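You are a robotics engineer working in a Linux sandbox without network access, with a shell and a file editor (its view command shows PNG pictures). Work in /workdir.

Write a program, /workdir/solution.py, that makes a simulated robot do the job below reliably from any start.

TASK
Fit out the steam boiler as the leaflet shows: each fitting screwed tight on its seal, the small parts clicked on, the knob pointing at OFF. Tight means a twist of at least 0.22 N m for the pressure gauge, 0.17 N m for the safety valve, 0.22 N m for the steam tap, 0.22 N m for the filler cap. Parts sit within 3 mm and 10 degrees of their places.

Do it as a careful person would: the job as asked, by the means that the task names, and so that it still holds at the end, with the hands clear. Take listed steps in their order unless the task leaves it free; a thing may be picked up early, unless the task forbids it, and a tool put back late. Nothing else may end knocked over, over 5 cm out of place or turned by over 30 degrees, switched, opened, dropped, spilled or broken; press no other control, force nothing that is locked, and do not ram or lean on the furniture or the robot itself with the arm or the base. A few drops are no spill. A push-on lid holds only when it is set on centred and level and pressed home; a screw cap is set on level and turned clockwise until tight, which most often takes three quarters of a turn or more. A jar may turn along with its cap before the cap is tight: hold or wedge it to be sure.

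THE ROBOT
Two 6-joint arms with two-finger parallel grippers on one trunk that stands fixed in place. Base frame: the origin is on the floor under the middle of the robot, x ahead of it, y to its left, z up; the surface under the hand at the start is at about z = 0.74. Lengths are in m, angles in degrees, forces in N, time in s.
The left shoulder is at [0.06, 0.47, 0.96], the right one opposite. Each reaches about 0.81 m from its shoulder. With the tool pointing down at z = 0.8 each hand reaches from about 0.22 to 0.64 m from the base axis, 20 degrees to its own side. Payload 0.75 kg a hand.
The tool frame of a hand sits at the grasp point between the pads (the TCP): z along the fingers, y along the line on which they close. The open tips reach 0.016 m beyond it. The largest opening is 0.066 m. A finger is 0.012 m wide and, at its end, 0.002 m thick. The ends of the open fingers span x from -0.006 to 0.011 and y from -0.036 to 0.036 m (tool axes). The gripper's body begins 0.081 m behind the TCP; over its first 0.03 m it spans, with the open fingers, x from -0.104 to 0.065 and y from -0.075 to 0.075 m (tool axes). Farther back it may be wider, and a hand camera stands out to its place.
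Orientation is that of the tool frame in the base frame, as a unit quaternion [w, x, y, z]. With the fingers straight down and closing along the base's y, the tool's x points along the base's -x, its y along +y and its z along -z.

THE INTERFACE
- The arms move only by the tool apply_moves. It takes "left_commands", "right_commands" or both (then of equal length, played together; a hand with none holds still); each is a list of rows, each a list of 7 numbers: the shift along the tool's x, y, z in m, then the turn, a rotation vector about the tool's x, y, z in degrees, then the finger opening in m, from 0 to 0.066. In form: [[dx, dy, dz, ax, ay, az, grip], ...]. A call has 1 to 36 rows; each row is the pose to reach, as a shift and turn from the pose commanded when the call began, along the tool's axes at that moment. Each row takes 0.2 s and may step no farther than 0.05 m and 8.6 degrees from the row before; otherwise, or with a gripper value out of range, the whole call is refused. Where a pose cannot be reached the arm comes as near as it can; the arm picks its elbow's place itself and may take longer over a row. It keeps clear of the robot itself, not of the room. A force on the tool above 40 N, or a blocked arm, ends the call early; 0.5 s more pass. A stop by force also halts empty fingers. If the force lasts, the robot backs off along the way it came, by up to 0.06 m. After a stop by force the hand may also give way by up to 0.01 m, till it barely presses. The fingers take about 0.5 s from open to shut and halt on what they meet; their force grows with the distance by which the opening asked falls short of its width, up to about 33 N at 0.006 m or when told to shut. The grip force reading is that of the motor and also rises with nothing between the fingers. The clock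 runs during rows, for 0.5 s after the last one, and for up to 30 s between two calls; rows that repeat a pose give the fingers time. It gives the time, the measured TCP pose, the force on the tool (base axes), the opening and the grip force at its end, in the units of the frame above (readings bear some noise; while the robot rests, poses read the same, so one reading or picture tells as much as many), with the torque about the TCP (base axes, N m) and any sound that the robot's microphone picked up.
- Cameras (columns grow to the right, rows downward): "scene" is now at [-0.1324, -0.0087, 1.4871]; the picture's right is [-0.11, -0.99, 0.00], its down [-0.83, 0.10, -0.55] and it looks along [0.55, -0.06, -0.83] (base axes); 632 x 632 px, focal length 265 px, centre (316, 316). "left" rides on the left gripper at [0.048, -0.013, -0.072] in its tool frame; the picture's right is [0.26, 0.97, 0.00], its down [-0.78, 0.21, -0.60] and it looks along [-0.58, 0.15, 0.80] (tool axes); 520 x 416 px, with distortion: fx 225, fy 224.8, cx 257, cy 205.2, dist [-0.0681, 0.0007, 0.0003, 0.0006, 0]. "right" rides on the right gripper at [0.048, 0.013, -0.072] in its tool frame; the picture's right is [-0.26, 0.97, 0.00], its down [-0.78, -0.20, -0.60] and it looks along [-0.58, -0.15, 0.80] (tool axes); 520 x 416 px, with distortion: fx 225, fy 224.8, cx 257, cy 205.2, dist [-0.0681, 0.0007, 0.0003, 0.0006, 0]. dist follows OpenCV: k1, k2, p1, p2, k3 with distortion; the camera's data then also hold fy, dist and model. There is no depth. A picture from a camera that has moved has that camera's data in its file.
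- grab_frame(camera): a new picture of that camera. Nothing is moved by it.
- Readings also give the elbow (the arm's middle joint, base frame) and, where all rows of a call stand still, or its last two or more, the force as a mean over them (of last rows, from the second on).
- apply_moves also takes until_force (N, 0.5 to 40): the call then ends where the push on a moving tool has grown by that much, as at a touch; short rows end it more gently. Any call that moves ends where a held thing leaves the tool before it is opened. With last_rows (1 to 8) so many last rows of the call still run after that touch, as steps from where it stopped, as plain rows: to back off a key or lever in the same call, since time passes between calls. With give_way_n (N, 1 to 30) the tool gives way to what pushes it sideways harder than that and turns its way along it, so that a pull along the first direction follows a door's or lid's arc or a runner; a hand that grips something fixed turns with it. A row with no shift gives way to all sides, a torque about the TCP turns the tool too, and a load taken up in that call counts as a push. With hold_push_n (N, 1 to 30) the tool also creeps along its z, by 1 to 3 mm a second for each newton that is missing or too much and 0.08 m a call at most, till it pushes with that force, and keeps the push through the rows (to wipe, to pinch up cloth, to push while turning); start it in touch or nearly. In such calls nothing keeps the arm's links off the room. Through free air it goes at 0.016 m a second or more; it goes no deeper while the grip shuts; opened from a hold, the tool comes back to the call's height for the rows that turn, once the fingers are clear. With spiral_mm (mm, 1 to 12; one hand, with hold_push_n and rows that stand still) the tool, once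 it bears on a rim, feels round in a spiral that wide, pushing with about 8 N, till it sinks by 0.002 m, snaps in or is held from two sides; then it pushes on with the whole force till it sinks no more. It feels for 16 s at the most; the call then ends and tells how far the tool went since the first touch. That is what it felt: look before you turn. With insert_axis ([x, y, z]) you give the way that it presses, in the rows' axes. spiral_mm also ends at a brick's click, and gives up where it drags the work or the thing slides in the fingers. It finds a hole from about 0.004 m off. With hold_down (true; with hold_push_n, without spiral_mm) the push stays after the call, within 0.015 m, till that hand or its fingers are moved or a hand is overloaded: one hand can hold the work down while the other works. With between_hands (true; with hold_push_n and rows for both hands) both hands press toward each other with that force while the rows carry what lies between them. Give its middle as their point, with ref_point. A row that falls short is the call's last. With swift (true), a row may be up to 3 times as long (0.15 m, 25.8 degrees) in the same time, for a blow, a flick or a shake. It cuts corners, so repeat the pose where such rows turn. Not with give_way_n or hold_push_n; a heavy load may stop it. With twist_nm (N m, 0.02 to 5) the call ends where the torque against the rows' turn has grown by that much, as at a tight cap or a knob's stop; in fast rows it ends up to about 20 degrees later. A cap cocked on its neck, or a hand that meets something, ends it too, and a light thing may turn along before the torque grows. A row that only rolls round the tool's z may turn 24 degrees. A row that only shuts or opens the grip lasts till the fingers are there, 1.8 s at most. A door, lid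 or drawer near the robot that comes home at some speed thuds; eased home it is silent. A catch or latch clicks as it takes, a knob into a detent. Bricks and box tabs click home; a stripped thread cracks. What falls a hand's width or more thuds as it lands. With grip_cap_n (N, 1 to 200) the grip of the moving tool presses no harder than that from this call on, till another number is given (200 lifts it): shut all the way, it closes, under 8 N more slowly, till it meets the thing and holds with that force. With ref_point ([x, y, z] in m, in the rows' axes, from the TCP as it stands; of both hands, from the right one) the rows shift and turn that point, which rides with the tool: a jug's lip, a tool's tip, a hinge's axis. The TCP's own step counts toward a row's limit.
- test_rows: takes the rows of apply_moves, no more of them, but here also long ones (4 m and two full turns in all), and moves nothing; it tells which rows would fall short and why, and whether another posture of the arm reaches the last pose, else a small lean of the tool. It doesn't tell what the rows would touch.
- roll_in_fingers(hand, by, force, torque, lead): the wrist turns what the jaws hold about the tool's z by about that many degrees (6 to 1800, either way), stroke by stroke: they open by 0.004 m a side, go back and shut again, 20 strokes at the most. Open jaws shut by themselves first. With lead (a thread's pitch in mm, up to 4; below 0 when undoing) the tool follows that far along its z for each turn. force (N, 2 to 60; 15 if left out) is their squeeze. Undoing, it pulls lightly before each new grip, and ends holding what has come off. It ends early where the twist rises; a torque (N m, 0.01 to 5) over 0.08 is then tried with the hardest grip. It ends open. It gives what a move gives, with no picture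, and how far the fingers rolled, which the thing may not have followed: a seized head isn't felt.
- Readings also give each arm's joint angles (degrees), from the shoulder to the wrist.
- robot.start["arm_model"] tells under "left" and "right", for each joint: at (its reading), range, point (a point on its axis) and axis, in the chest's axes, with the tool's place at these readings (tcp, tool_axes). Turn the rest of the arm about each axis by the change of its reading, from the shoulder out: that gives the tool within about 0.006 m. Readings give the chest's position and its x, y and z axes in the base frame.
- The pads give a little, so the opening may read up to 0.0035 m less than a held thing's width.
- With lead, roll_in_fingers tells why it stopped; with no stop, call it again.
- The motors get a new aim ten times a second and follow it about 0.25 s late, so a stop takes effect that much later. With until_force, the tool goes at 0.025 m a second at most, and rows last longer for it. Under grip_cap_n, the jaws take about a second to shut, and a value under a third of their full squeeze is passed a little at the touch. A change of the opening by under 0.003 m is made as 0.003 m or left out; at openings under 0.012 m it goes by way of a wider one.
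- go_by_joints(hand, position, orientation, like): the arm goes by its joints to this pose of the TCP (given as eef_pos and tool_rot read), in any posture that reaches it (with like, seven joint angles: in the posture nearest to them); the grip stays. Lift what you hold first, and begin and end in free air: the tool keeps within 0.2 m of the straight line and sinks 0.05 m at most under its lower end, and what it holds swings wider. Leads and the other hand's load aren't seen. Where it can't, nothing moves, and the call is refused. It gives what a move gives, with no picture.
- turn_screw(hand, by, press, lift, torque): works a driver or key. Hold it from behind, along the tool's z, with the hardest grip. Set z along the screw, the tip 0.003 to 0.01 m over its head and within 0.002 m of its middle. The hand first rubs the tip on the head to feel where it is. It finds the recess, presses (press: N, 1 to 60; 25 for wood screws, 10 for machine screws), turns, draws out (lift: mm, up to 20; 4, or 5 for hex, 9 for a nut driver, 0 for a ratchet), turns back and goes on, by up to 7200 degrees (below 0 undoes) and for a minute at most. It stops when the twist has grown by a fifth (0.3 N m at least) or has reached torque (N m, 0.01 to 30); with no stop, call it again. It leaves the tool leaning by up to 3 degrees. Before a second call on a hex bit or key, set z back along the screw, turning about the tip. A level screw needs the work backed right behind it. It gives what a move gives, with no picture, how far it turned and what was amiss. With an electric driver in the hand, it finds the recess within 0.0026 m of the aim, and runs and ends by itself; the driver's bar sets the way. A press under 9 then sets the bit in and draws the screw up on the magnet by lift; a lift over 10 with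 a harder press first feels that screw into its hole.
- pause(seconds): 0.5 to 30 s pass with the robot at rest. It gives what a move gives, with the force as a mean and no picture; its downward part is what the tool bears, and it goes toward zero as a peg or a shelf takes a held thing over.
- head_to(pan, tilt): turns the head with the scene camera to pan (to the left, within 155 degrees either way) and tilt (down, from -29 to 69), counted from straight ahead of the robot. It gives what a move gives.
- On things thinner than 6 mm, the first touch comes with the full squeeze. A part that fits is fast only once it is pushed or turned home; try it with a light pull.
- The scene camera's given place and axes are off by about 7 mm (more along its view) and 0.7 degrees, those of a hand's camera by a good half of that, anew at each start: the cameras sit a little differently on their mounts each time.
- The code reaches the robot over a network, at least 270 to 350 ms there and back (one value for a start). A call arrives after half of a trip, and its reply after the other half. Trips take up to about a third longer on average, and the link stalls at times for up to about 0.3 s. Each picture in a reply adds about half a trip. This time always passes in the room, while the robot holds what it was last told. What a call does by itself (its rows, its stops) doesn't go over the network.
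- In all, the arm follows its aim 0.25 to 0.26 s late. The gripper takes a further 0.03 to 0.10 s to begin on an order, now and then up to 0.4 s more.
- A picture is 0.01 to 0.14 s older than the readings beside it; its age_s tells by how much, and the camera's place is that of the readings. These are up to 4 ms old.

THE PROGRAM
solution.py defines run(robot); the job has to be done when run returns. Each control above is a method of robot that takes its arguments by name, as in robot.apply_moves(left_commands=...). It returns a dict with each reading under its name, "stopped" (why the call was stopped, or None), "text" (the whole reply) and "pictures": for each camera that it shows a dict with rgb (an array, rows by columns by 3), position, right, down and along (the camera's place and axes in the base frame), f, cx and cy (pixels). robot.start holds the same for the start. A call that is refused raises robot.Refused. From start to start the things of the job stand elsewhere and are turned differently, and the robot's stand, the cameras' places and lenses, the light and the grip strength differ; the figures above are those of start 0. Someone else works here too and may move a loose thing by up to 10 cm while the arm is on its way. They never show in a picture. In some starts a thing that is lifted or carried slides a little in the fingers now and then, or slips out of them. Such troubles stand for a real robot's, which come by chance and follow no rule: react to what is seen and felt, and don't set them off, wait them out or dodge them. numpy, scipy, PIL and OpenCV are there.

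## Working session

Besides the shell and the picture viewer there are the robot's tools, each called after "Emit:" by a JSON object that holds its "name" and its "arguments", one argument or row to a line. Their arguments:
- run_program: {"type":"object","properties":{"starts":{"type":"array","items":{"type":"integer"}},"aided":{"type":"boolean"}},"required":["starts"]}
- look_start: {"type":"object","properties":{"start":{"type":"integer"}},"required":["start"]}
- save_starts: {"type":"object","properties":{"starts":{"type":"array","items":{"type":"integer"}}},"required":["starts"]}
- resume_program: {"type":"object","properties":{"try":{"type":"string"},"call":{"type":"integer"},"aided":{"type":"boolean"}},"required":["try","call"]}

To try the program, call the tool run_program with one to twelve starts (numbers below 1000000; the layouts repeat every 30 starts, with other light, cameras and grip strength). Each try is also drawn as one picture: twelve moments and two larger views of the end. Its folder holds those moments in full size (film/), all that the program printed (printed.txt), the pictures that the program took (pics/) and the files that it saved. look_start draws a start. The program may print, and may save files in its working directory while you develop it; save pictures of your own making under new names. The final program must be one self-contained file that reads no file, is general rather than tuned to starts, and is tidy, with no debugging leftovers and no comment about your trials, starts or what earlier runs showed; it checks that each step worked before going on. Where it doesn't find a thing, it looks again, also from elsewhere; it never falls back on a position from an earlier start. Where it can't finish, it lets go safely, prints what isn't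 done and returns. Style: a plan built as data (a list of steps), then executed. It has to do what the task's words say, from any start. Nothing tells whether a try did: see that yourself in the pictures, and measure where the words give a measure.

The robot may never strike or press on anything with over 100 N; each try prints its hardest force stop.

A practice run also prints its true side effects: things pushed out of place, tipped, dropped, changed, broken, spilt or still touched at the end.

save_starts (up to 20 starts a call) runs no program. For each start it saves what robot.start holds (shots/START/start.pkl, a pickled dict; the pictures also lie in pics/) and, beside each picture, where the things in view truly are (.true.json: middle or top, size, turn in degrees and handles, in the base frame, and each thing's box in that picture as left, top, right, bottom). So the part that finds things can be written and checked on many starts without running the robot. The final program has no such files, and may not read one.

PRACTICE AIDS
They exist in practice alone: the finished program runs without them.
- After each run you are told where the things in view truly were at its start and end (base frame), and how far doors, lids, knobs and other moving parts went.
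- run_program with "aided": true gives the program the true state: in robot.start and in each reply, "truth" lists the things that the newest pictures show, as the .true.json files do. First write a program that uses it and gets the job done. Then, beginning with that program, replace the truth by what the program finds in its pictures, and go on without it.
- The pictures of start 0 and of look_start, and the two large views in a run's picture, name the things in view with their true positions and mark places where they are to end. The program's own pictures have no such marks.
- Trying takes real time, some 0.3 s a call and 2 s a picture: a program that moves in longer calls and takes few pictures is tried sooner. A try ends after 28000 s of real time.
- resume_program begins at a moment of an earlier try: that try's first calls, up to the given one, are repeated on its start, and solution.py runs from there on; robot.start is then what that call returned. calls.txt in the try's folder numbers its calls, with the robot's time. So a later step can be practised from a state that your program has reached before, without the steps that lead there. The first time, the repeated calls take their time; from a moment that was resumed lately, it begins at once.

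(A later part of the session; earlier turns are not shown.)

```bash
cd /workdir && cat src/f_*.py
```

```text
# ---------------------------------------------------------------------------- the things of the job
# Sizes are in mm. A part's frame lies at its lower end, z along its axis; the boiler's on its top face.

BOILER_HEIGHT = 0.100
STUDS = {'GAUGE': (100, 13.6, 4.8, 2.2), 'SAFETY': (0, 15.15, 6.45, 3.75), 'STEAM': (-100, 16.85, 8.2, 5.4)}
SITES = {'WATER': (-36, 100), 'OUTLET': (-36, -105), 'red post': (-10, 30), 'green post': (-56, 30),
         'knob pin': (-39, -35), **{name: (56, stud[0]) for name, stud in STUDS.items()}}


def boiler_marks():
    solids = []
    for y, hexagon, radius, bore in STUDS.values():
        solids += [drum(BRASS, hexagon, 0, 4.6, at=(56, y), sides=6), drum(BRASS, radius, 4.6, 22.8, 0.65, at=(56, y)),
                   drum(HOLE, bore, 22.8, 22.85, at=(56, y), sides=14)]
    for site, colour, disc, radius in (('red post', RED, 11.9, 4.7), ('green post', GREEN, 13.4, 6.3)):
        solids += [drum(colour, disc, 0, 0.3, at=SITES[site]), drum(WHITE, radius, 0.3, 8.6, 0.65, at=SITES[site])]
    water, outlet = {'at': SITES['WATER'], 'sides': 32}, {'at': SITES['OUTLET']}
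    return solids + [drum(BRASS, 25.9, 0, 4.6, **water), drum(BRASS, 19.25, 4.6, 30.8, 0.65, **water),
                     drum(BLACK, 14.15, 30.8, 30.85, **water), drum(STEEL, 2.85, 0, 11.8, 0.65, at=SITES['knob pin']),
                     drum(STEEL, 10.9, 0, 20, **outlet), drum(HOLE, 5.05, 20, 20.05, **outlet)]


BOILER_BOX = loft(GREY, ((-88, 98), (-145.6, 145.6), -86), ((-88, 98), (-145.6, 145.6), -3.4),
                  ((-84.6, 94.6), (-142.2, 142.2), 0))
BOILER_CASE = Shape(BOILER_BOX)
BOILER_MARKS = Shape(*boiler_marks())
BOILER = Shape(BOILER_BOX, *BOILER_MARKS.solids)
BOILER_FOOT = Shape(block(BLACK, (-91, 101), (-149, 149), (-100, -74)), block(GREY, (-7, 17), (-172, 172), (-100, -94)))
BOILER_BULKS = [slab((-90, 100), (-148, 148), (-100, 0)), slab((-7, 17), (-172, 172), (-100, -93)),
                post(26, 0, 4.6, SITES['WATER']), post(19.3, 0, 31, SITES['WATER']), post(11, 0, 20, SITES['OUTLET']),
                post(4.7, 0, 8.6, SITES['red post']), post(6.3, 0, 8.6, SITES['green post']),
                post(2.9, 0, 12, SITES['knob pin'])]
for y_, hexagon_, radius_, _ in STUDS.values():
    BOILER_BULKS += [post(hexagon_, 0, 4.6, (56, y_)), post(radius_, 0, 23, (56, y_))]

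LEAFLET = Shape(block(WHITE, (0, 3), (-210, 210), (0, 306)).moved(rot('y', 30)))
LEAFLET_BULK = slab((-4, 40), (-220, 220), (0, 315)).moved(rot('y', 30))
TABLE_TOP = slab((-212, 400), (-650, 650), (-200, 100))
OFF_TABLE = Shape(block(GREY, (-3000, -212), (-3000, 3000), (-110, -100)),
                  *(block(GREY, (-212, 3000), (650 * s, 3000 * s), (-110, -100)) for s in (1, -1)))
ROOM_BULKS = [slab((-300, 190), (-900, 900), (700, 850))] + [post(100, 740, 1020, (60, y)) for y in (-470, 470)]

FINGER = [Shape(loft(BLACK, ((-26.4, 23.35), (7.13 * s, 32.9 * s), -55), ((-0.65, 9.17), (0, 1.93 * s), 16)))
          for s in (1, -1)]
KNUCKLE = [Shape(drum(BLACK, 13, 7.5 * s, 31 * s, sides=16, frame=shift(0.0166, 0, -0.0511) @ rot('x', -90)),
                 block(BLACK, (-25, 28), (7.5 * s, 32 * s), (-85, -55))) for s in (1, -1)]


AZIMUTHS = np.arange(0, 360, 15)
LEANS = np.arange(-142.5, 143, 7.5)
HALF_TIP = 4.9


class Hold:
    """A way to put the fingertips on a thing: how low on its axis they come (how high, from its lower end), how
    wide it is between them, how far past the axis they reach, and the step between the azimuths at which they fit.
    With no depth, their lowest corners stand on the thing. A loose hold shuts only to that width."""

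    def __init__(self, low, width, depth=5.5, step=15, leans=(0, 135), loose=False, high=99):
        self.low, self.width, self.loose = low * MM, width * MM, loose
        self.middle = np.array([0, 0, max(low + 4, 2)]) * MM
        sine, cosine = np.sin(np.radians(LEANS)), np.cos(np.radians(LEANS))
        dip = depth * np.abs(cosine) + HALF_TIP * np.abs(sine) * (depth > 0)
        self.points = TIP + np.c_[HALF_TIP * np.sign(LEANS) * (depth == 0), 0 * sine, 0 * sine - depth] * MM
        heights = np.where(np.abs(LEANS) > 90, np.minimum(low + dip, high - dip), low + dip)
        self.tools = shift(z=heights[:, None] * MM) @ rot('z', AZIMUTHS) \
            @ (rot('y', 180 - LEANS) @ shift(*-self.points.T))[:, None]
        self.fits = (np.abs(LEANS) == np.clip(np.abs(LEANS), *leans))[:, None] & (AZIMUTHS % step == 0)
        self.any_spin = step == 15

    def opening(self, play):
        return min(WIDE, self.width + 2 * play)


class Thing:
    """Something on the table: how it looks, the room it takes, and how a hand may take it."""

    def __init__(self, name, colour, solids, bulks, tilts=(0,), period=0, holds=(), squeeze=30):
        self.name, self.colour, self.shape, self.bulks, self.holds = name, colour, Shape(*solids), bulks, holds
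        self.tilts = tilts            # of its axis, in the poses in which it can rest; the usual one first
        self.period = period          # its look repeats after this turn about its axis; 0 if it is round
        self.squeeze = squeeze        # N, with which it is carried
        self.whole = self.shape       # what it looks like with all that it carries at the start
        self.middle = self.patch(colour)
        self.clues = [colour] + [BRASS] * (colour == PALE)  # a dial may face away, and then its foot shows
        self.height = self.shape.corners[:, 2].max()
        self.haunts = []              # poses in which it is looked for first
        self.T, self.fitted, self.jammed, self.clicked = None, False, False, False
        self.misses, self.turned, self.tried = 0, 0, []
        if name not in PEG_SEATS:
            for hold in holds:
                gaps = clearance(shift(z=2) @ hold.tools, hand_balls(hold.opening(0.002)),
                                 [bulk.moved(shift(z=2)) for bulk in bulks])
                hold.fits &= gaps.reshape(hold.fits.shape) > 0

    def patch(self, colour):
        """The point on its axis round which it has this colour."""
        return UP * self.shape.skin[0][self.shape.skin[2] == colour, 2].mean()

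    @property
    def centre(self):
        return apply(self.T, self.middle)

    def resting(self, tilt, x, y, floor):
        """Its pose when it rests at that tilt with its middle over x, y."""
        T = max(rot('y', tilt) @ rot('z', np.arange(0, 360, 30)) @ pose(-self.middle), key=self.lowest)
        return shift(x, y, floor - self.lowest(T)) @ T

    def surface(self, T):
        """Points on its outside at pose T, as balls of no size."""
        points = np.vstack([bulk.moved(T).surface() for bulk in self.bulks])
        return np.c_[points, np.zeros(len(points))]

    def lowest(self, T):
        return apply(T, self.shape.corners)[:, 2].min()


def seal(name, colour, inner, outer):
    """A ring is pinched so lightly that it stays round; on its peg the fingertips can reach past it."""
    holds = [Hold(-4, 2 * outer - 3.2, 6, leans=(0, 45), loose=True), Hold(0.2, 2 * outer - 2.2, leans=(0, 55), loose=True)]
    return Thing(name, colour, ring(colour, inner, outer, 4), [post(outer, 0, 4)], holds=holds, squeeze=20)


def lens(name, colour, radius):
    return Thing(name, colour, [drum(colour, radius, 0, 17, 0.8)], [post(radius, 0, 17)], (0, 90, 180),
                 holds=[Hold(6, 2 * radius, high=15)])


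SEAL_PEGS = {'black seal': ((-35, -35), 18.2), 'green seal': ((35, -35), 7.7), 'blue seal': ((35, 40), 4.0),
             'red seal': ((-35, 40), 5.7)}
PEG_SEATS = {name: shift(x * MM, y * MM, 0.022) for name, ((x, y), _) in SEAL_PEGS.items()}
FITTING_PEGS = [((40, 38), 18), ((-39, 39), 7.5), ((-39, -45), 4.5), ((40, -45), 6)]
RAKES = ('safety valve', 'steam tap')  # their last hold is the one for raking
SPOUT = shift(z=0.03) @ rot('y', 90)


def make_things():
    """Everything that lies about, in the order in which it is best looked for."""
    board = block(WOOD, (-80, 80), (-80, 80), (0, 10))
    pegs = [solid for at, radius in SEAL_PEGS.values()
            for solid in (drum(WOOD, radius + 3.7, 10, 22, at=at), drum(WOOD, radius, 22, 27.6, at=at))]
    lobes = [drum(RED, 6.4, 0, 16, at=rot('z', a)[:2, 0] * 13.6, sides=14) for a in range(0, 360, 60)]
    things = [
        Thing('seal board', WOOD, [board] + pegs, [slab((-80, 80), (-80, 80), (0, 10))]
              + [bulk for at, radius in SEAL_PEGS.values()
                 for bulk in (post(radius + 3.7, 10, 22, at), post(radius, 22, 27.6, at))], period=360),
        Thing('fitting board', WOOD, [board] + [drum(VAGUE, radius, 10, 20, at=at) for at, radius in FITTING_PEGS],
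              [slab((-80, 80), (-80, 80), (0, 10))] + [post(radius, 10, 20, at) for at, radius in FITTING_PEGS],
              period=360),
        Thing('stopper stand', WOOD, [drum(WOOD, 22, 0, 20), drum(HOLE, 5, 20, 20.05)], [post(22, 0, 20)]),
        seal('black seal', BLACK, 19.8, 25.8), seal('green seal', GREEN, 9.05, 15.05),
        seal('red seal', RED, 7.25, 13.35), seal('blue seal', BLUE, 5.55, 11.75),
        Thing('filler cap', BLACK, [drum(BLACK, 24.6, 0, 46, 0.8, sides=32)], [post(25, 0, 46)], (0, 90, 180),
              holds=[Hold(30, 49.6, 7, high=34)]),
        Thing('pressure gauge', PALE,
              [drum(BRASS, 11.5, 0, 22, sides=6, phase=30), drum(BRASS, 8.5, 22, 27.5),
               drum(VAGUE, 24.75, 27.5, 45, 1.6, sides=32), drum(PALE, 22.4, 45, 45.05, sides=32)],
              [post(11.5, 0, 27.5), post(24.8, 27.5, 45)], (0, 63, 90, 180), 60, [Hold(31, 49.5, high=43)]),
        Thing('strainer', STEEL,
              [drum(STEEL, 12.5, 0, 22), drum(STEEL, 18, 22, 24, sides=32), block(STEEL, (-7, 7), (-2.5, 2.5), (24, 38))],
              [post(12.5, 0, 22), post(18, 22, 24), slab((-7, 7), (-2.5, 2.5), (24, 38))], (0, 80), 180,
              [Hold(27.5, 5, 4.5, 180), Hold(6, 25)]),
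        Thing('red handwheel', RED, [drum(RED, 20, 0, 16, sides=6)] + lobes, [post(19, 0, 16)], (0, 90, 180), 60,
              [Hold(4, 38, high=14)]),
        Thing('safety valve', BRASS,
              [drum(BRASS, 13, 0, 18, sides=6, phase=30), drum(BRASS, 10.45, 18, 30.1),
               lathe(BRASS, [(12.5, 30.1), (12.5, 53.8), (6.3, 57)]), drum(RED, 3, 57, 62, sides=14),
               drum(RED, 6.55, 62, 66), drum(HOLE, 6.8, -0.05, 0)],
              [post(12.7, 0, 54), post(6.6, 54, 66)], (89, 0), 60,
              [Hold(40, 25), Hold(31, 25), Hold(1, 27, leans=(135, 150), high=11)]),
        Thing('steam tap', BRASS,
              [drum(BRASS, 14.75, 0, 18, sides=6, phase=30), drum(BRASS, 12.15, 18, 45.9, 0.65),
               drum(STEEL, 2.8, 45.9, 57.5, 0.7, sides=14), drum(HOLE, 8.4, -0.05, 0),
               lathe(BRASS, [(5.1, 10), (5.2, 20), (4, 25.8)], sides=14, frame=SPOUT)],
              [post(14.5, 0, 18), post(12.2, 18, 46), post(3, 46, 58), post(5.5, 0, 26).moved(SPOUT)], (95, 0), 360,
              [Hold(37.5, 24.3), Hold(1, 30, leans=(135, 150), high=11)]),
        Thing('heat knob', BLACK,
              [drum(BLACK, 16.4, 0, 20, 0.9), block(WHITE, (0.8, 15.1), (-2.15, 2.15), (20, 20.1))],
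              [post(16.4, 0, 20)], (0, 90, 180), 360, [Hold(7, 32.8, high=17)]),
        Thing('blue stopper', BLUE, [lathe(STEEL, [(3.2, 0), (4.2, 1), (4.2, 16.2)]), drum(BLUE, 10, 16.2, 36, 0.7)],
              [post(4.2, 0, 16), post(10, 16, 36)], (91, 180), holds=[Hold(23, 20, high=33)]),
        lens('green lens', GREEN, 10), lens('red lens', RED, 8.5)]
    things = {thing.name: thing for thing in things}
    things['seal board'].whole = Shape(board, *pegs, *(solid.moved(seat) for name, seat in PEG_SEATS.items()
                                                       for solid in things[name].shape.solids))
    return things
```

```bash
cd /workdir && cat src/g_*.py src/h_*.py
```

```text
# ---------------------------------------------------------------------------- what is known of the scene

# The unknowns of the calibration, with their usual sizes: for each arm its joint offsets, its camera's
# mount and its footing; then the height and tilt of the robot's stand, and the boiler's shift and turn.
ARM_DOUBT = [1.0, 0.6, 0.6, 3.0, 2.0, 3.5] + [3.5 * MM] * 3 + [0.35] * 3 + [1.5 * MM] * 3 + [0.15] * 2
DOUBT = np.diag(ARM_DOUBT * 2 + [2 * MM, 0.3, 0.3, 0.012, 0.012, 1.2]) ** 2
OWN = {'left': slice(0, 17), 'right': slice(17, 34)}
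CELL = 0.004
FAINT, LIKELY, SURE = 0.26, 0.38, 0.72
GRID = np.stack(np.meshgrid(np.arange(0.235, 0.83, CELL), np.arange(-0.66, 0.66, CELL), indexing='ij'), -1)


def from_above(side, point, tilt=0.0, azimuth=0.0, roll=0.0):
    """A tool pose pointing down at a point, leaning outward from the shoulder or by an azimuth from that."""
    outward = heading(np.asarray(point) - SHOULDER[side])
    return shift(*np.moveaxis(point, -1, 0)) @ rot('z', outward + azimuth) @ rot('y', 180 - tilt) @ rot('z', roll)


def on_peg(thing, T):
    return thing.name in PEG_SEATS and abs(T[2, 3] - TABLE - PEG_SEATS[thing.name][2, 3]) < 0.006


class World:
    """The arms' true joint angles, the boiler's place and the things' places, all worked out from pictures."""

    def __init__(self, robot):
        self.robot = robot
        self.arms = {}
        self.arms.update({side: Arm(robot, side, self.arms) for side in SIDES})
        self.things = make_things()
        self.rng = np.random.default_rng(0)
        self.errors, self.doubt = np.zeros(len(DOUBT)), DOUBT
        self.first_views, self.last_views = {}, {}
        self.boiler_guess = self.leaflet = None

    # The calibration

    def mount(self, side, errors):
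        return nudge(nominal_mount(side), errors[..., OWN[side]][..., 6:12])

    def stand(self, side, errors):
        zero = 0 * errors[..., :1]
        footing = nudge(np.eye(4), np.concatenate([errors[..., OWN[side]][..., 12:], zero], -1), SHOULDER[side])
        whole = np.concatenate([zero, zero, errors[..., 34:37], zero], -1)
        return nudge(np.eye(4), whole, np.array([0.45, 0, TABLE])) @ footing

    def camera(self, view, errors=None):
        errors = self.errors if errors is None else errors
        tool = forward(view.side, view.read + errors[..., OWN[view.side]][..., :6])
        return self.stand(view.side, errors) @ tool @ self.mount(view.side, errors)

    def boiler_at(self, errors):
        return shift(errors[..., 37], errors[..., 38]) @ self.boiler_guess @ rot('z', errors[..., 39])

    @property
    def boiler(self):
        return self.boiler_at(self.errors)

    def adopt(self, errors, doubt):
        self.errors, self.doubt = errors, doubt
        for side, arm in self.arms.items():
            arm.offset, arm.mount, arm.stand = errors[OWN[side]][:6], self.mount(side, errors), self.stand(side, errors)

    def calibrate(self, targets, search_with=(), least=0.25):
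        """Updates the calibration from (view, shape, place, others), if the pictures bear the fit out."""
        targets = [(view, shape, lambda x, place=place: place(self.errors + x), others)
                   for view, shape, place, others in targets]
        start, reaches = None, (3, 2, 2)
        if search_with:
            backdrops = [Backdrop(view, others) for view, _, _, others in targets]
            seeds = self.rng.multivariate_normal(0 * self.errors, 0.6 * self.doubt, 500)
            start, _ = search(lambda x: np.mean([backdrop.overlap(shape, target[2](x)) for backdrop, target, shapes
                                                 in zip(backdrops, targets, search_with) for shape in shapes], 0),
                              0.3 * self.doubt, seeds, rounds=10)
            reaches = (9, 7, 5, 4, 3, 2, 2)
        x, doubt, outlines = fit(targets, self.doubt, start, reaches)
        trusted = bool(agreement(outlines) > least and sum(outline.support for outline in outlines) > 40)
        if trusted:
            self.adopt(self.errors + x, doubt)
        return trusted

    def finger_targets(self, view):
        return [(view, finger, lambda errors, s=s: inverse(self.mount(view.side, errors)) @ shift(y=s * view.width / 2),
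                 self.hand_bodies(view)[2:]) for finger, s in zip(FINGER, (1, -1))]

    def boiler_target(self, view):
        others = [body for body in self.bodies(view) if body[0] is not BOILER]
        return view, BOILER, lambda errors: inverse(self.camera(view, errors)) @ self.boiler_at(errors), others

    def calibrate_mount(self, view):
        """Fits the camera's mount to the open fingers in its picture."""
        self.first_views[view.side] = view
        self.calibrate(self.finger_targets(view), [[finger] for finger in FINGER])

    def calibrate_on_boiler(self, view, searching=False):
        view.shows_boiler = self.calibrate([self.boiler_target(view)], [[BOILER, BOILER_MARKS]] * searching)
        return view.shows_boiler

    def calibrate_afresh(self, views):
        """Solves for the whole calibration from all these views at once."""
        targets = [self.boiler_target(view) for view in views if view.shows_boiler]
        targets += [target for view in views for target in self.finger_targets(view)]
        errors, doubt, _ = fit(targets, DOUBT, self.errors, (4, 3, 2, 2))
        self.adopt(errors, doubt)

    def find_fixtures(self, picture):
        """A first place for the boiler, and the leaflet's, from a picture of the head camera."""
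        view = View(picture)
        back = inverse(pose(picture['position'], np.array([picture['right'], picture['down'], picture['along']]).T))
        backdrop = Backdrop(view, [])

        def place(x, height):
            return shift(x[..., 0], x[..., 1], height + x[..., 2]) @ rot('z', x[..., 3])

        def locate(shapes, xs, ys, height, turn_doubt):
            seeds = np.array([(x, y, 0, 0) for x in xs for y in ys])
            doubt = np.diag([0.008, 0.008, 0.005, turn_doubt]) ** 2
            x, score = search(lambda x: np.mean([backdrop.overlap(shape, back @ place(x, height))
                                                 for shape in shapes], 0), doubt, seeds)
            x += fit([(view, shapes[0], lambda dx: back @ place(x + dx, height), [])], doubt)[0]
            return place(x * [1, 1, 0, 1], height), score

        across = np.arange(-0.2, 0.21, 0.012)
        boiler, score = locate([BOILER, BOILER_MARKS], np.arange(0.36, 0.61, 0.012), across, TABLE + BOILER_HEIGHT, 1)
        self.boiler_guess = pose(boiler[:3, 3])
        self.leaflet = locate([LEAFLET], np.arange(0.64, 0.79, 0.02), across[::2], TABLE, 4)[0]
        return score > 0.25

    # What stands where

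    def placed(self, without=()):
        held = [arm.held for arm in self.arms.values()]
        return [thing for thing in self.things.values()
                if thing.T is not None and thing not in without and thing not in held]

    def bulks(self, without=()):
        bulks = ROOM_BULKS + [LEAFLET_BULK.moved(self.leaflet)] + [bulk.moved(self.boiler) for bulk in BOILER_BULKS]
        return bulks + [bulk.moved(thing.T) for thing in self.placed(without) for bulk in thing.bulks]

    def hand_bodies(self, view, without=()):
        back = inverse(self.arms[view.side].mount)
        load = [] if view.held is None or view.held in without else [(view.held.shape, back @ view.in_hand)]
        return [(shape, back @ shift(y=s * view.width / 2)) for pair in (FINGER, KNUCKLE)
                for shape, s in zip(pair, (1, -1))] + load

    def bodies(self, view, without=()):
        """All known bodies in the frame of a view's camera."""
        back = inverse(self.camera(view))
        standing = [(shape, self.boiler) for shape in (BOILER, BOILER_FOOT, OFF_TABLE)] + [(LEAFLET, self.leaflet)]
        standing += [(thing.shape, thing.T) for thing in self.placed(without)]
        return self.hand_bodies(view, without) + [(shape, back @ T) for shape, T in standing]

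    def floor(self, xy):
        """The height of what a thing would rest on at these places."""
        supports = [bulk.moved(self.boiler) for bulk in BOILER_BULKS]
        supports += [bulk.moved(thing.T) for thing in self.placed() if thing.colour == WOOD for bulk in thing.bulks]
        height = np.full(xy.shape[:-1], TABLE)
        for bulk in supports:
            inside = bulk.distance(np.concatenate([xy, np.full(height.shape + (1,), bulk.T[2, 3])], -1)) < 0
            height = np.maximum(height, inside * (bulk.T[2, 3] + bulk.half[2]))
        return height

    # Looking

    def view_of(self, arm, picture):
        view = View(picture)
        view.side, view.read, view.width = arm.side, arm.read, arm.width
        view.held, view.in_hand, view.window = arm.held, arm.in_hand, None
        self.last_views[arm.side] = view
        return view

    def look(self, arm):
        return self.view_of(arm, self.robot.grab_frame(camera=arm.side)['pictures'][arm.side])

    def sharpness(self, view, camera, points, distance):
        """From 0 to 1, how well a view from that pose would show each point, past the open or loaded fingers."""
        view = self.first_views[view.side] if view.held is None else view
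        if view.window is None:
            clear = np.isinf(Backdrop(view, self.hand_bodies(view)).distance)
            view.window = cv2.erode(clear.astype(np.uint8), np.ones((7, 7) if view.held is None else (3, 3))) > 0
        local = apply(inverse(camera), points)
        pixels, far = view.project(local), norm(local, axis=1)
        shows = view.contains(pixels, 20) & (local[:, 2] > 0.6 * far) & view.window[view.cells(pixels, 4)]
        rays = unit(points - camera[:3, 3])
        for solid, T in ((BOILER_BOX, self.boiler), (LEAFLET.solids[0], self.leaflet)):
            shows &= solid.hit(apply(inverse(T), camera[:3, 3]), rays @ T[:3, :3]) > far
        return shows * np.minimum(1, (distance / far) ** 2) * ramp(-rays[:, 2], 0.2, 0.65)

    def coverage(self, views, points, distance):
        return sum(self.sharpness(view, self.camera(view), points, distance) for view in views)

    def balls(self, arm):
        balls = hand_balls(max(arm.grip, arm.width))
        return balls if arm.held is None else np.vstack([balls, arm.held.surface(arm.in_hand) + [0, 0, 0, 0.002]])

    def vantage(self, arm, points, worth, distance, bulks, unlike=()):
        """How much of what is worth seeing a hand's camera can show, and from which joint angles;
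        postures like those of the given views count less."""
        count, uniform = 2000, self.rng.uniform
        back = uniform(0.7, 1.25, count) * distance - 0.075
        tools = from_above(arm.side, points[self.rng.choice(len(points), count, p=worth / worth.sum())],
                           uniform(0, 55, count), uniform(-130, 130, count), uniform(-180, 180, count)) \
            @ shift(uniform(-0.05, 0.4, count) * back - 0.01, 0, -back)
        q = arm.joints_for(tools)
        usable = np.flatnonzero((slack(q) > 2) & (tools[:, 1, 3] * SIGN[arm.side] > -0.15))[:250]
        if len(usable):
            usable = usable[clearance(tools[usable], self.balls(arm), bulks) > 0.022][:110]
        like = (self.first_views if arm.held is None else self.last_views)[arm.side]
        gains = np.array([worth @ self.sharpness(like, tools[i] @ arm.mount, points, distance) for i in usable])
        gains /= 1 + np.abs(q[usable] - arm.q).max(1) / 700
        for view in unlike:
            gains *= ramp(norm((q[usable] - view.read) * [2, 1.5, 1.5, 1, 1, 0.7], axis=1), 10, 130)
        return (gains.max(), q[usable[gains.argmax()]]) if len(gains) else (0.0, None)

    # Finding things

    def refine(self, thing, T, views, doubt, shape=None, reaches=(6, 5, 4, 3, 2, 2)):
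        """The pose near T at which the thing's outline lies on the pictures' edges, and how well it does."""
        shape, centre = shape or thing.shape, thing.middle
        scenes = [(view, inverse(self.camera(view)), self.bodies(view, [thing])) for view in views]
        x, _, outlines = fit([(view, shape, lambda x, back=back: back @ vary(T, centre, x), others)
                              for view, back, others in scenes], np.diag(doubt) ** 2, reaches=reaches)
        return vary(T, centre, x), outlines

    def best_spin(self, thing, T, views, shape):
        """T turned about its axis to where a spout, a mark or a corner shows."""
        spins = T @ rot('z', np.arange(0, thing.period or 1, 90 if thing.colour == WOOD else 15))
        lowest = np.array([thing.lowest(spin) for spin in spins])
        spins = spins[lowest > lowest.max() - 0.003]
        scenes = [(view, inverse(self.camera(view)), self.bodies(view, [thing])) for view in views]
        return T if len(spins) == 1 else max(spins, key=lambda spin: sum(
            Outline(view, shape, back @ spin, others, 3).support for view, back, others in scenes))

    def uneven(self, thing, T):
        under = apply(T, thing.middle)[:2] + thing.shape.radius * np.vstack([(0, 0), rot('z', AZIMUTHS)[:, :2, 0]])
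        return thing.colour != WOOD and not on_peg(thing, T) and np.ptp(self.floor(under)) > 0.003

    def rest_doubt(self, thing, T, spread, swing):
        """How far a resting thing may be from T, in the order of vary(); on level ground its tilt is known."""
        uneven, lying = self.uneven(thing, T), abs(T[2, 2]) < 0.8
        tipping = 4 if uneven else 2 if lying else 0.3
        return np.array([spread, spread, (4 if uneven else 2) * MM, tipping, tipping, swing if lying else 0.1, 10])

    def grounded(self, thing, T, rest):
        """T on the peg that it is close to, or else at the height of a resting pose if the ground is even."""
        board = self.things['seal board']
        if thing.name in PEG_SEATS and board.T is not None and norm(gap(board.T @ PEG_SEATS[thing.name], T)[:3]) < 0.012:
            return board.T @ PEG_SEATS[thing.name]
        return T if self.uneven(thing, T) else above(T, apply(rest, thing.middle)[2] - apply(T, thing.middle)[2])

    def sightings(self, thing, colour, backdrops):
        """The places where most views show a patch of one of the thing's colours."""
        height = apply(thing.resting(thing.tilts[0], 0, 0, 0), thing.patch(colour))[2]
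        points = np.dstack([GRID, self.floor(GRID) + height])
        seen = weight = 0
        for backdrop in backdrops:
            local = apply(inverse(self.camera(backdrop.view)), points)
            shows, likeness = backdrop.evidence(local, colour)
            shows = shows / (norm(local, axis=-1) ** 2 + 0.05) * 0.1
            seen, weight = seen + shows * likeness, weight + shows
        size = 0.4 * thing.shape.radius / CELL
        near, wide = (cv2.GaussianBlur(seen / (weight + 0.15), (0, 0), size * k) for k in (1, 2.5))
        response = near - 0.7 * wide
        peaks = (response == cv2.dilate(response, np.ones((2 * int(2 * size) + 3,) * 2))) & (response > 0.06)
        return GRID[peaks][np.argsort(-response[peaks])[:4]]

    def try_at(self, thing, T, backdrops, pivot=None):
        """The merit of the best pose for the thing resting about as at T, turned anyhow round a pivot, and that pose."""
        shape, tilt = thing.whole, angle_between(T[:3, 2], UP)
        probes = apply(T, shape.centre) + 0.6 * shape.radius * np.vstack([np.eye(3), -np.eye(3)[:2]])
        shown = [self.coverage([backdrop.view], probes, 0.1).mean() for backdrop in backdrops]
        backdrops = [backdrops[i] for i in np.argsort(shown)[::-1][:3] if shown[i] > 0.15 * max(shown)]
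        if not backdrops:
            return 0.0, None
        views, lying = [backdrop.view for backdrop in backdrops], 20 < tilt < 160
        pivot = thing.middle if pivot is None else pivot
        backs = [inverse(self.camera(view)) for view in views]

        def overlap(poses):
            return np.mean([backdrop.overlap(shape, back @ poses) for backdrop, back in zip(backdrops, backs)], 0)

        yaws, spins = range(0, 360 if lying else 1, 20), range(0, thing.period or 1, 90 if lying else 15)
        seeds = np.array([(0, 0, 0, 0, 0, yaw, spin) for yaw in yaws for spin in spins], float)
        doubt = self.rest_doubt(thing, T, 0.002 + 0.12 * shape.radius, 12)
        x, score = search(lambda x: overlap(vary(T, pivot, x)), np.diag(doubt) ** 2, seeds)
        best = (0.0, None)
        for flip in (0, 180)[:1 + lying]:
            if score > 0.1 and best[0] < SURE:
                found, _ = self.refine(thing, vary(T, pivot, x + flip * np.eye(7)[5]), views, doubt, shape, (6, 4))
                found = self.best_spin(thing, found, views, shape)
                found, outlines = self.refine(thing, found, views, doubt, shape, (4, 3, 2))
                merit = agreement(outlines) + 0.3 * overlap(found[None])[0] - 0.1 * (abs(tilt - thing.tilts[0]) > 20)
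                best = max(best, (merit, self.grounded(thing, found, T)), key=lambda claim: claim[0])
        return best

    def claim(self, thing, backdrops):
        """The merit of the thing's likeliest pose in these views, and that pose."""
        board, best = self.things['seal board'], (0.0, None)
        pegs = [board.T @ PEG_SEATS[thing.name]] if thing.name in PEG_SEATS and board.T is not None else []
        starts = [(T, thing.middle) for T in pegs + thing.haunts]
        for colour in thing.clues:
            places, patch = self.sightings(thing, colour, backdrops), thing.patch(colour)
            for tilt in thing.tilts:
                beside = apply(thing.resting(tilt, 0, 0, 0), patch)[:2]
                starts += [(thing.resting(tilt, *xy - beside, self.floor(xy)), patch) for xy in places]
        for T, pivot in starts:
            if best[0] < SURE:
                best = max(best, self.try_at(thing, T, backdrops, pivot), key=lambda found: found[0])
        return best

    def identify(self, views):
        """Places the things that are not yet placed: the wooden ones in turn, then whichever shows best."""
        missing = [thing for thing in self.things.values() if thing.T is None]
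        for group in [[t] for t in missing if t.colour == WOOD] + [[t for t in missing if t.colour != WOOD]]:
            claims = {}
            while group:
                if len(claims) < len(group):
                    backdrops = [Backdrop(view, self.bodies(view)) for view in views]
                    claims.update({thing: self.claim(thing, backdrops) for thing in group if thing not in claims})
                winner = max(group, key=lambda thing: claims[thing][0])
                if claims[winner][0] < LIKELY:
                    break
                winner.T = claims.pop(winner)[1]
                group.remove(winner)
                claims = {thing: (merit, T) for thing, (merit, T) in claims.items() if T is None or norm(
                    apply(T, thing.middle) - winner.centre) > 0.7 * (thing.shape.radius + winner.shape.radius)}

    def review(self, views):
        """Places anew whatever these views show not to be where it was, and what is missing."""
        gone = {}
        for thing in self.placed():
            if not thing.fitted and self.coverage(views, thing.centre[None], 0.2)[0] > 0.9:
                backdrops = [Backdrop(view, self.bodies(view, [thing])) for view in views]
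                if self.try_at(thing, thing.T, backdrops)[0] < LIKELY:
                    gone[thing], thing.T = thing.T, None
        self.identify(views)
        for thing, T in gone.items():
            thing.T = T if thing.T is None else thing.T


# ---------------------------------------------------------------------------- getting about and looking round

TABLE_CLUTTER = slab((230, 900), (-700, 700), (740, 815))
BOILER_CLUTTER = slab((-90, 100), (-148, 148), (0, 45))
SURVEY_POINTS = GRID[::7, ::7].reshape(-1, 2)


class Mover(World):
    """Moves one arm at a time, while the other waits aside."""

    def rest_posture(self, side):
        return solve(side, from_above(side, [0.30, 0.42 * SIGN[side], 1.06]))

    def go(self, arm, q, bulks=None):
        """Takes an arm to these joint angles by a free way."""
        for other in self.arms.values():
            if other is not arm and np.abs(other.q - self.rest_posture(other.side))[:3].max() > 12:
                self.travel(other, self.rest_posture(other.side), bulks)
        self.travel(arm, q, bulks)

    def travel(self, arm, q, bulks):
        bulks = self.bulks() if bulks is None else bulks
        if not arm.in_step:
            arm.jump(arm.q)
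        for margin in (0.028, 0.015, 0.006):
            path = route(arm, arm.q, q, self.balls(arm), bulks, margin)
            if path is not None:
                break
        else:
            raise Trouble(f'no free way for the {arm.side} arm')
        arm.insist(arm.follow(path[1:], pace=0.9 if margin > 0.02 and not arm.cradling else 0.5))

    def sweep(self, arm, points, worth, views, distance, most, bulks):
        """Takes pictures of those points that the views so far show least, while that pays."""
        arm.grip = WIDE if arm.held is None else arm.grip
        for _ in range(most if worth.any() else 0):
            wanted = worth * 0.3 ** self.coverage(views, points, distance)
            gain, q = self.vantage(arm, points, wanted, distance, bulks)
            if gain < 0.02 * worth.sum():
                return
            self.go(arm, q, bulks)
            views.append(self.look(arm))
            self.calibrate_on_boiler(views[-1])

    def field(self, side):
        """Points just over the table and the boiler, and how far each is this arm's to look at."""
        points = np.c_[SURVEY_POINTS, self.floor(SURVEY_POINTS) + 0.015]
        open_ = (norm(points - SHOULDER[side], axis=1) < 0.8) & (LEAFLET_BULK.moved(self.leaflet).distance(points) > 0.02)
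        return points, open_ * ramp(points[:, 1] * SIGN[side], -0.08, 0.02) * ramp(np.abs(points[:, 1]), 0.7, 0.55)

    def survey(self):
        """Calibrates both arms on the boiler and finds what lies on the table."""
        views = [self.view_of(arm, self.robot.start['pictures'][side]) for side, arm in self.arms.items()]
        for view in views:
            self.calibrate_mount(view)
        for side, arm in self.arms.items():
            arm.jump(self.rest_posture(side))
        if not self.find_fixtures(self.robot.grab_frame(camera='scene')['pictures']['scene']):
            raise Trouble('the boiler is not in sight')
        for view in views:
            self.calibrate_on_boiler(view, searching=True)
        for side, arm in self.arms.items():
            own = [view for view in views if view.side == side and view.shows_boiler]
            for distance in (0.3, 0.24, 0.22, 0.2, 0.2, 0.24, 0.24):
                if len(own) < 5:
                    marks, bulks = apply(self.boiler, BOILER_MARKS.centres), self.bulks() + [TABLE_CLUTTER]
                    self.go(arm, self.vantage(arm, marks + 0.005 * UP, np.ones(len(marks)), distance, bulks, own)[1], bulks)
                    views.append(self.look(arm))
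                    own += [views[-1]] * self.calibrate_on_boiler(views[-1], searching=len(own) < 4)
            if len(own) < 4:
                raise Trouble(f'the {side} camera cannot make out the boiler')
            points, worth = self.field(side)
            self.sweep(arm, points, worth * (points[:, 2] < 0.8), views, 0.3, 7, bulks)
        self.calibrate_afresh(views)
        self.identify(views)
        for arm in list(self.arms.values())[::-1] * 2:
            if any(thing.T is None for thing in self.things.values()):
                points, worth = self.field(arm.side)
                self.sweep(arm, points, worth * (points[:, 2] < 0.8), views, 0.2, 4, self.bulks() + [TABLE_CLUTTER])
                self.identify(views)

    def find(self, thing, places, views=()):
        """Looks for a thing in the given views, then in new ones: round the places where it may be, and farther and
        farther off."""
        bulks, views = self.bulks() + [TABLE_CLUTTER, BOILER_CLUTTER.moved(self.boiler)], list(views)
        thing.T = None
        if views:
            self.identify(views)
        arms = sorted(self.arms.values(), key=lambda arm: norm(places[-1] - SHOULDER[arm.side]))
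        for radius, distance, most in ((0.06, 0.19, 3), (0.15, 0.22, 3), (0.3, 0.26, 4), (2, 0.26, 7), (2, 0.2, 8)):
            for arm in arms:
                if thing.T is not None:
                    return
                points, worth = self.field(arm.side)
                off, count = norm(points[:, None, :2] - np.array(places)[:, :2], axis=2).min(1), len(views)
                self.sweep(arm, points, worth * (off < radius), views, distance, most, bulks)
                if len(views) > count:
                    self.review(views)
        if thing.T is None:
            raise Hopeless(f'the {thing.name} is nowhere to be seen')
```

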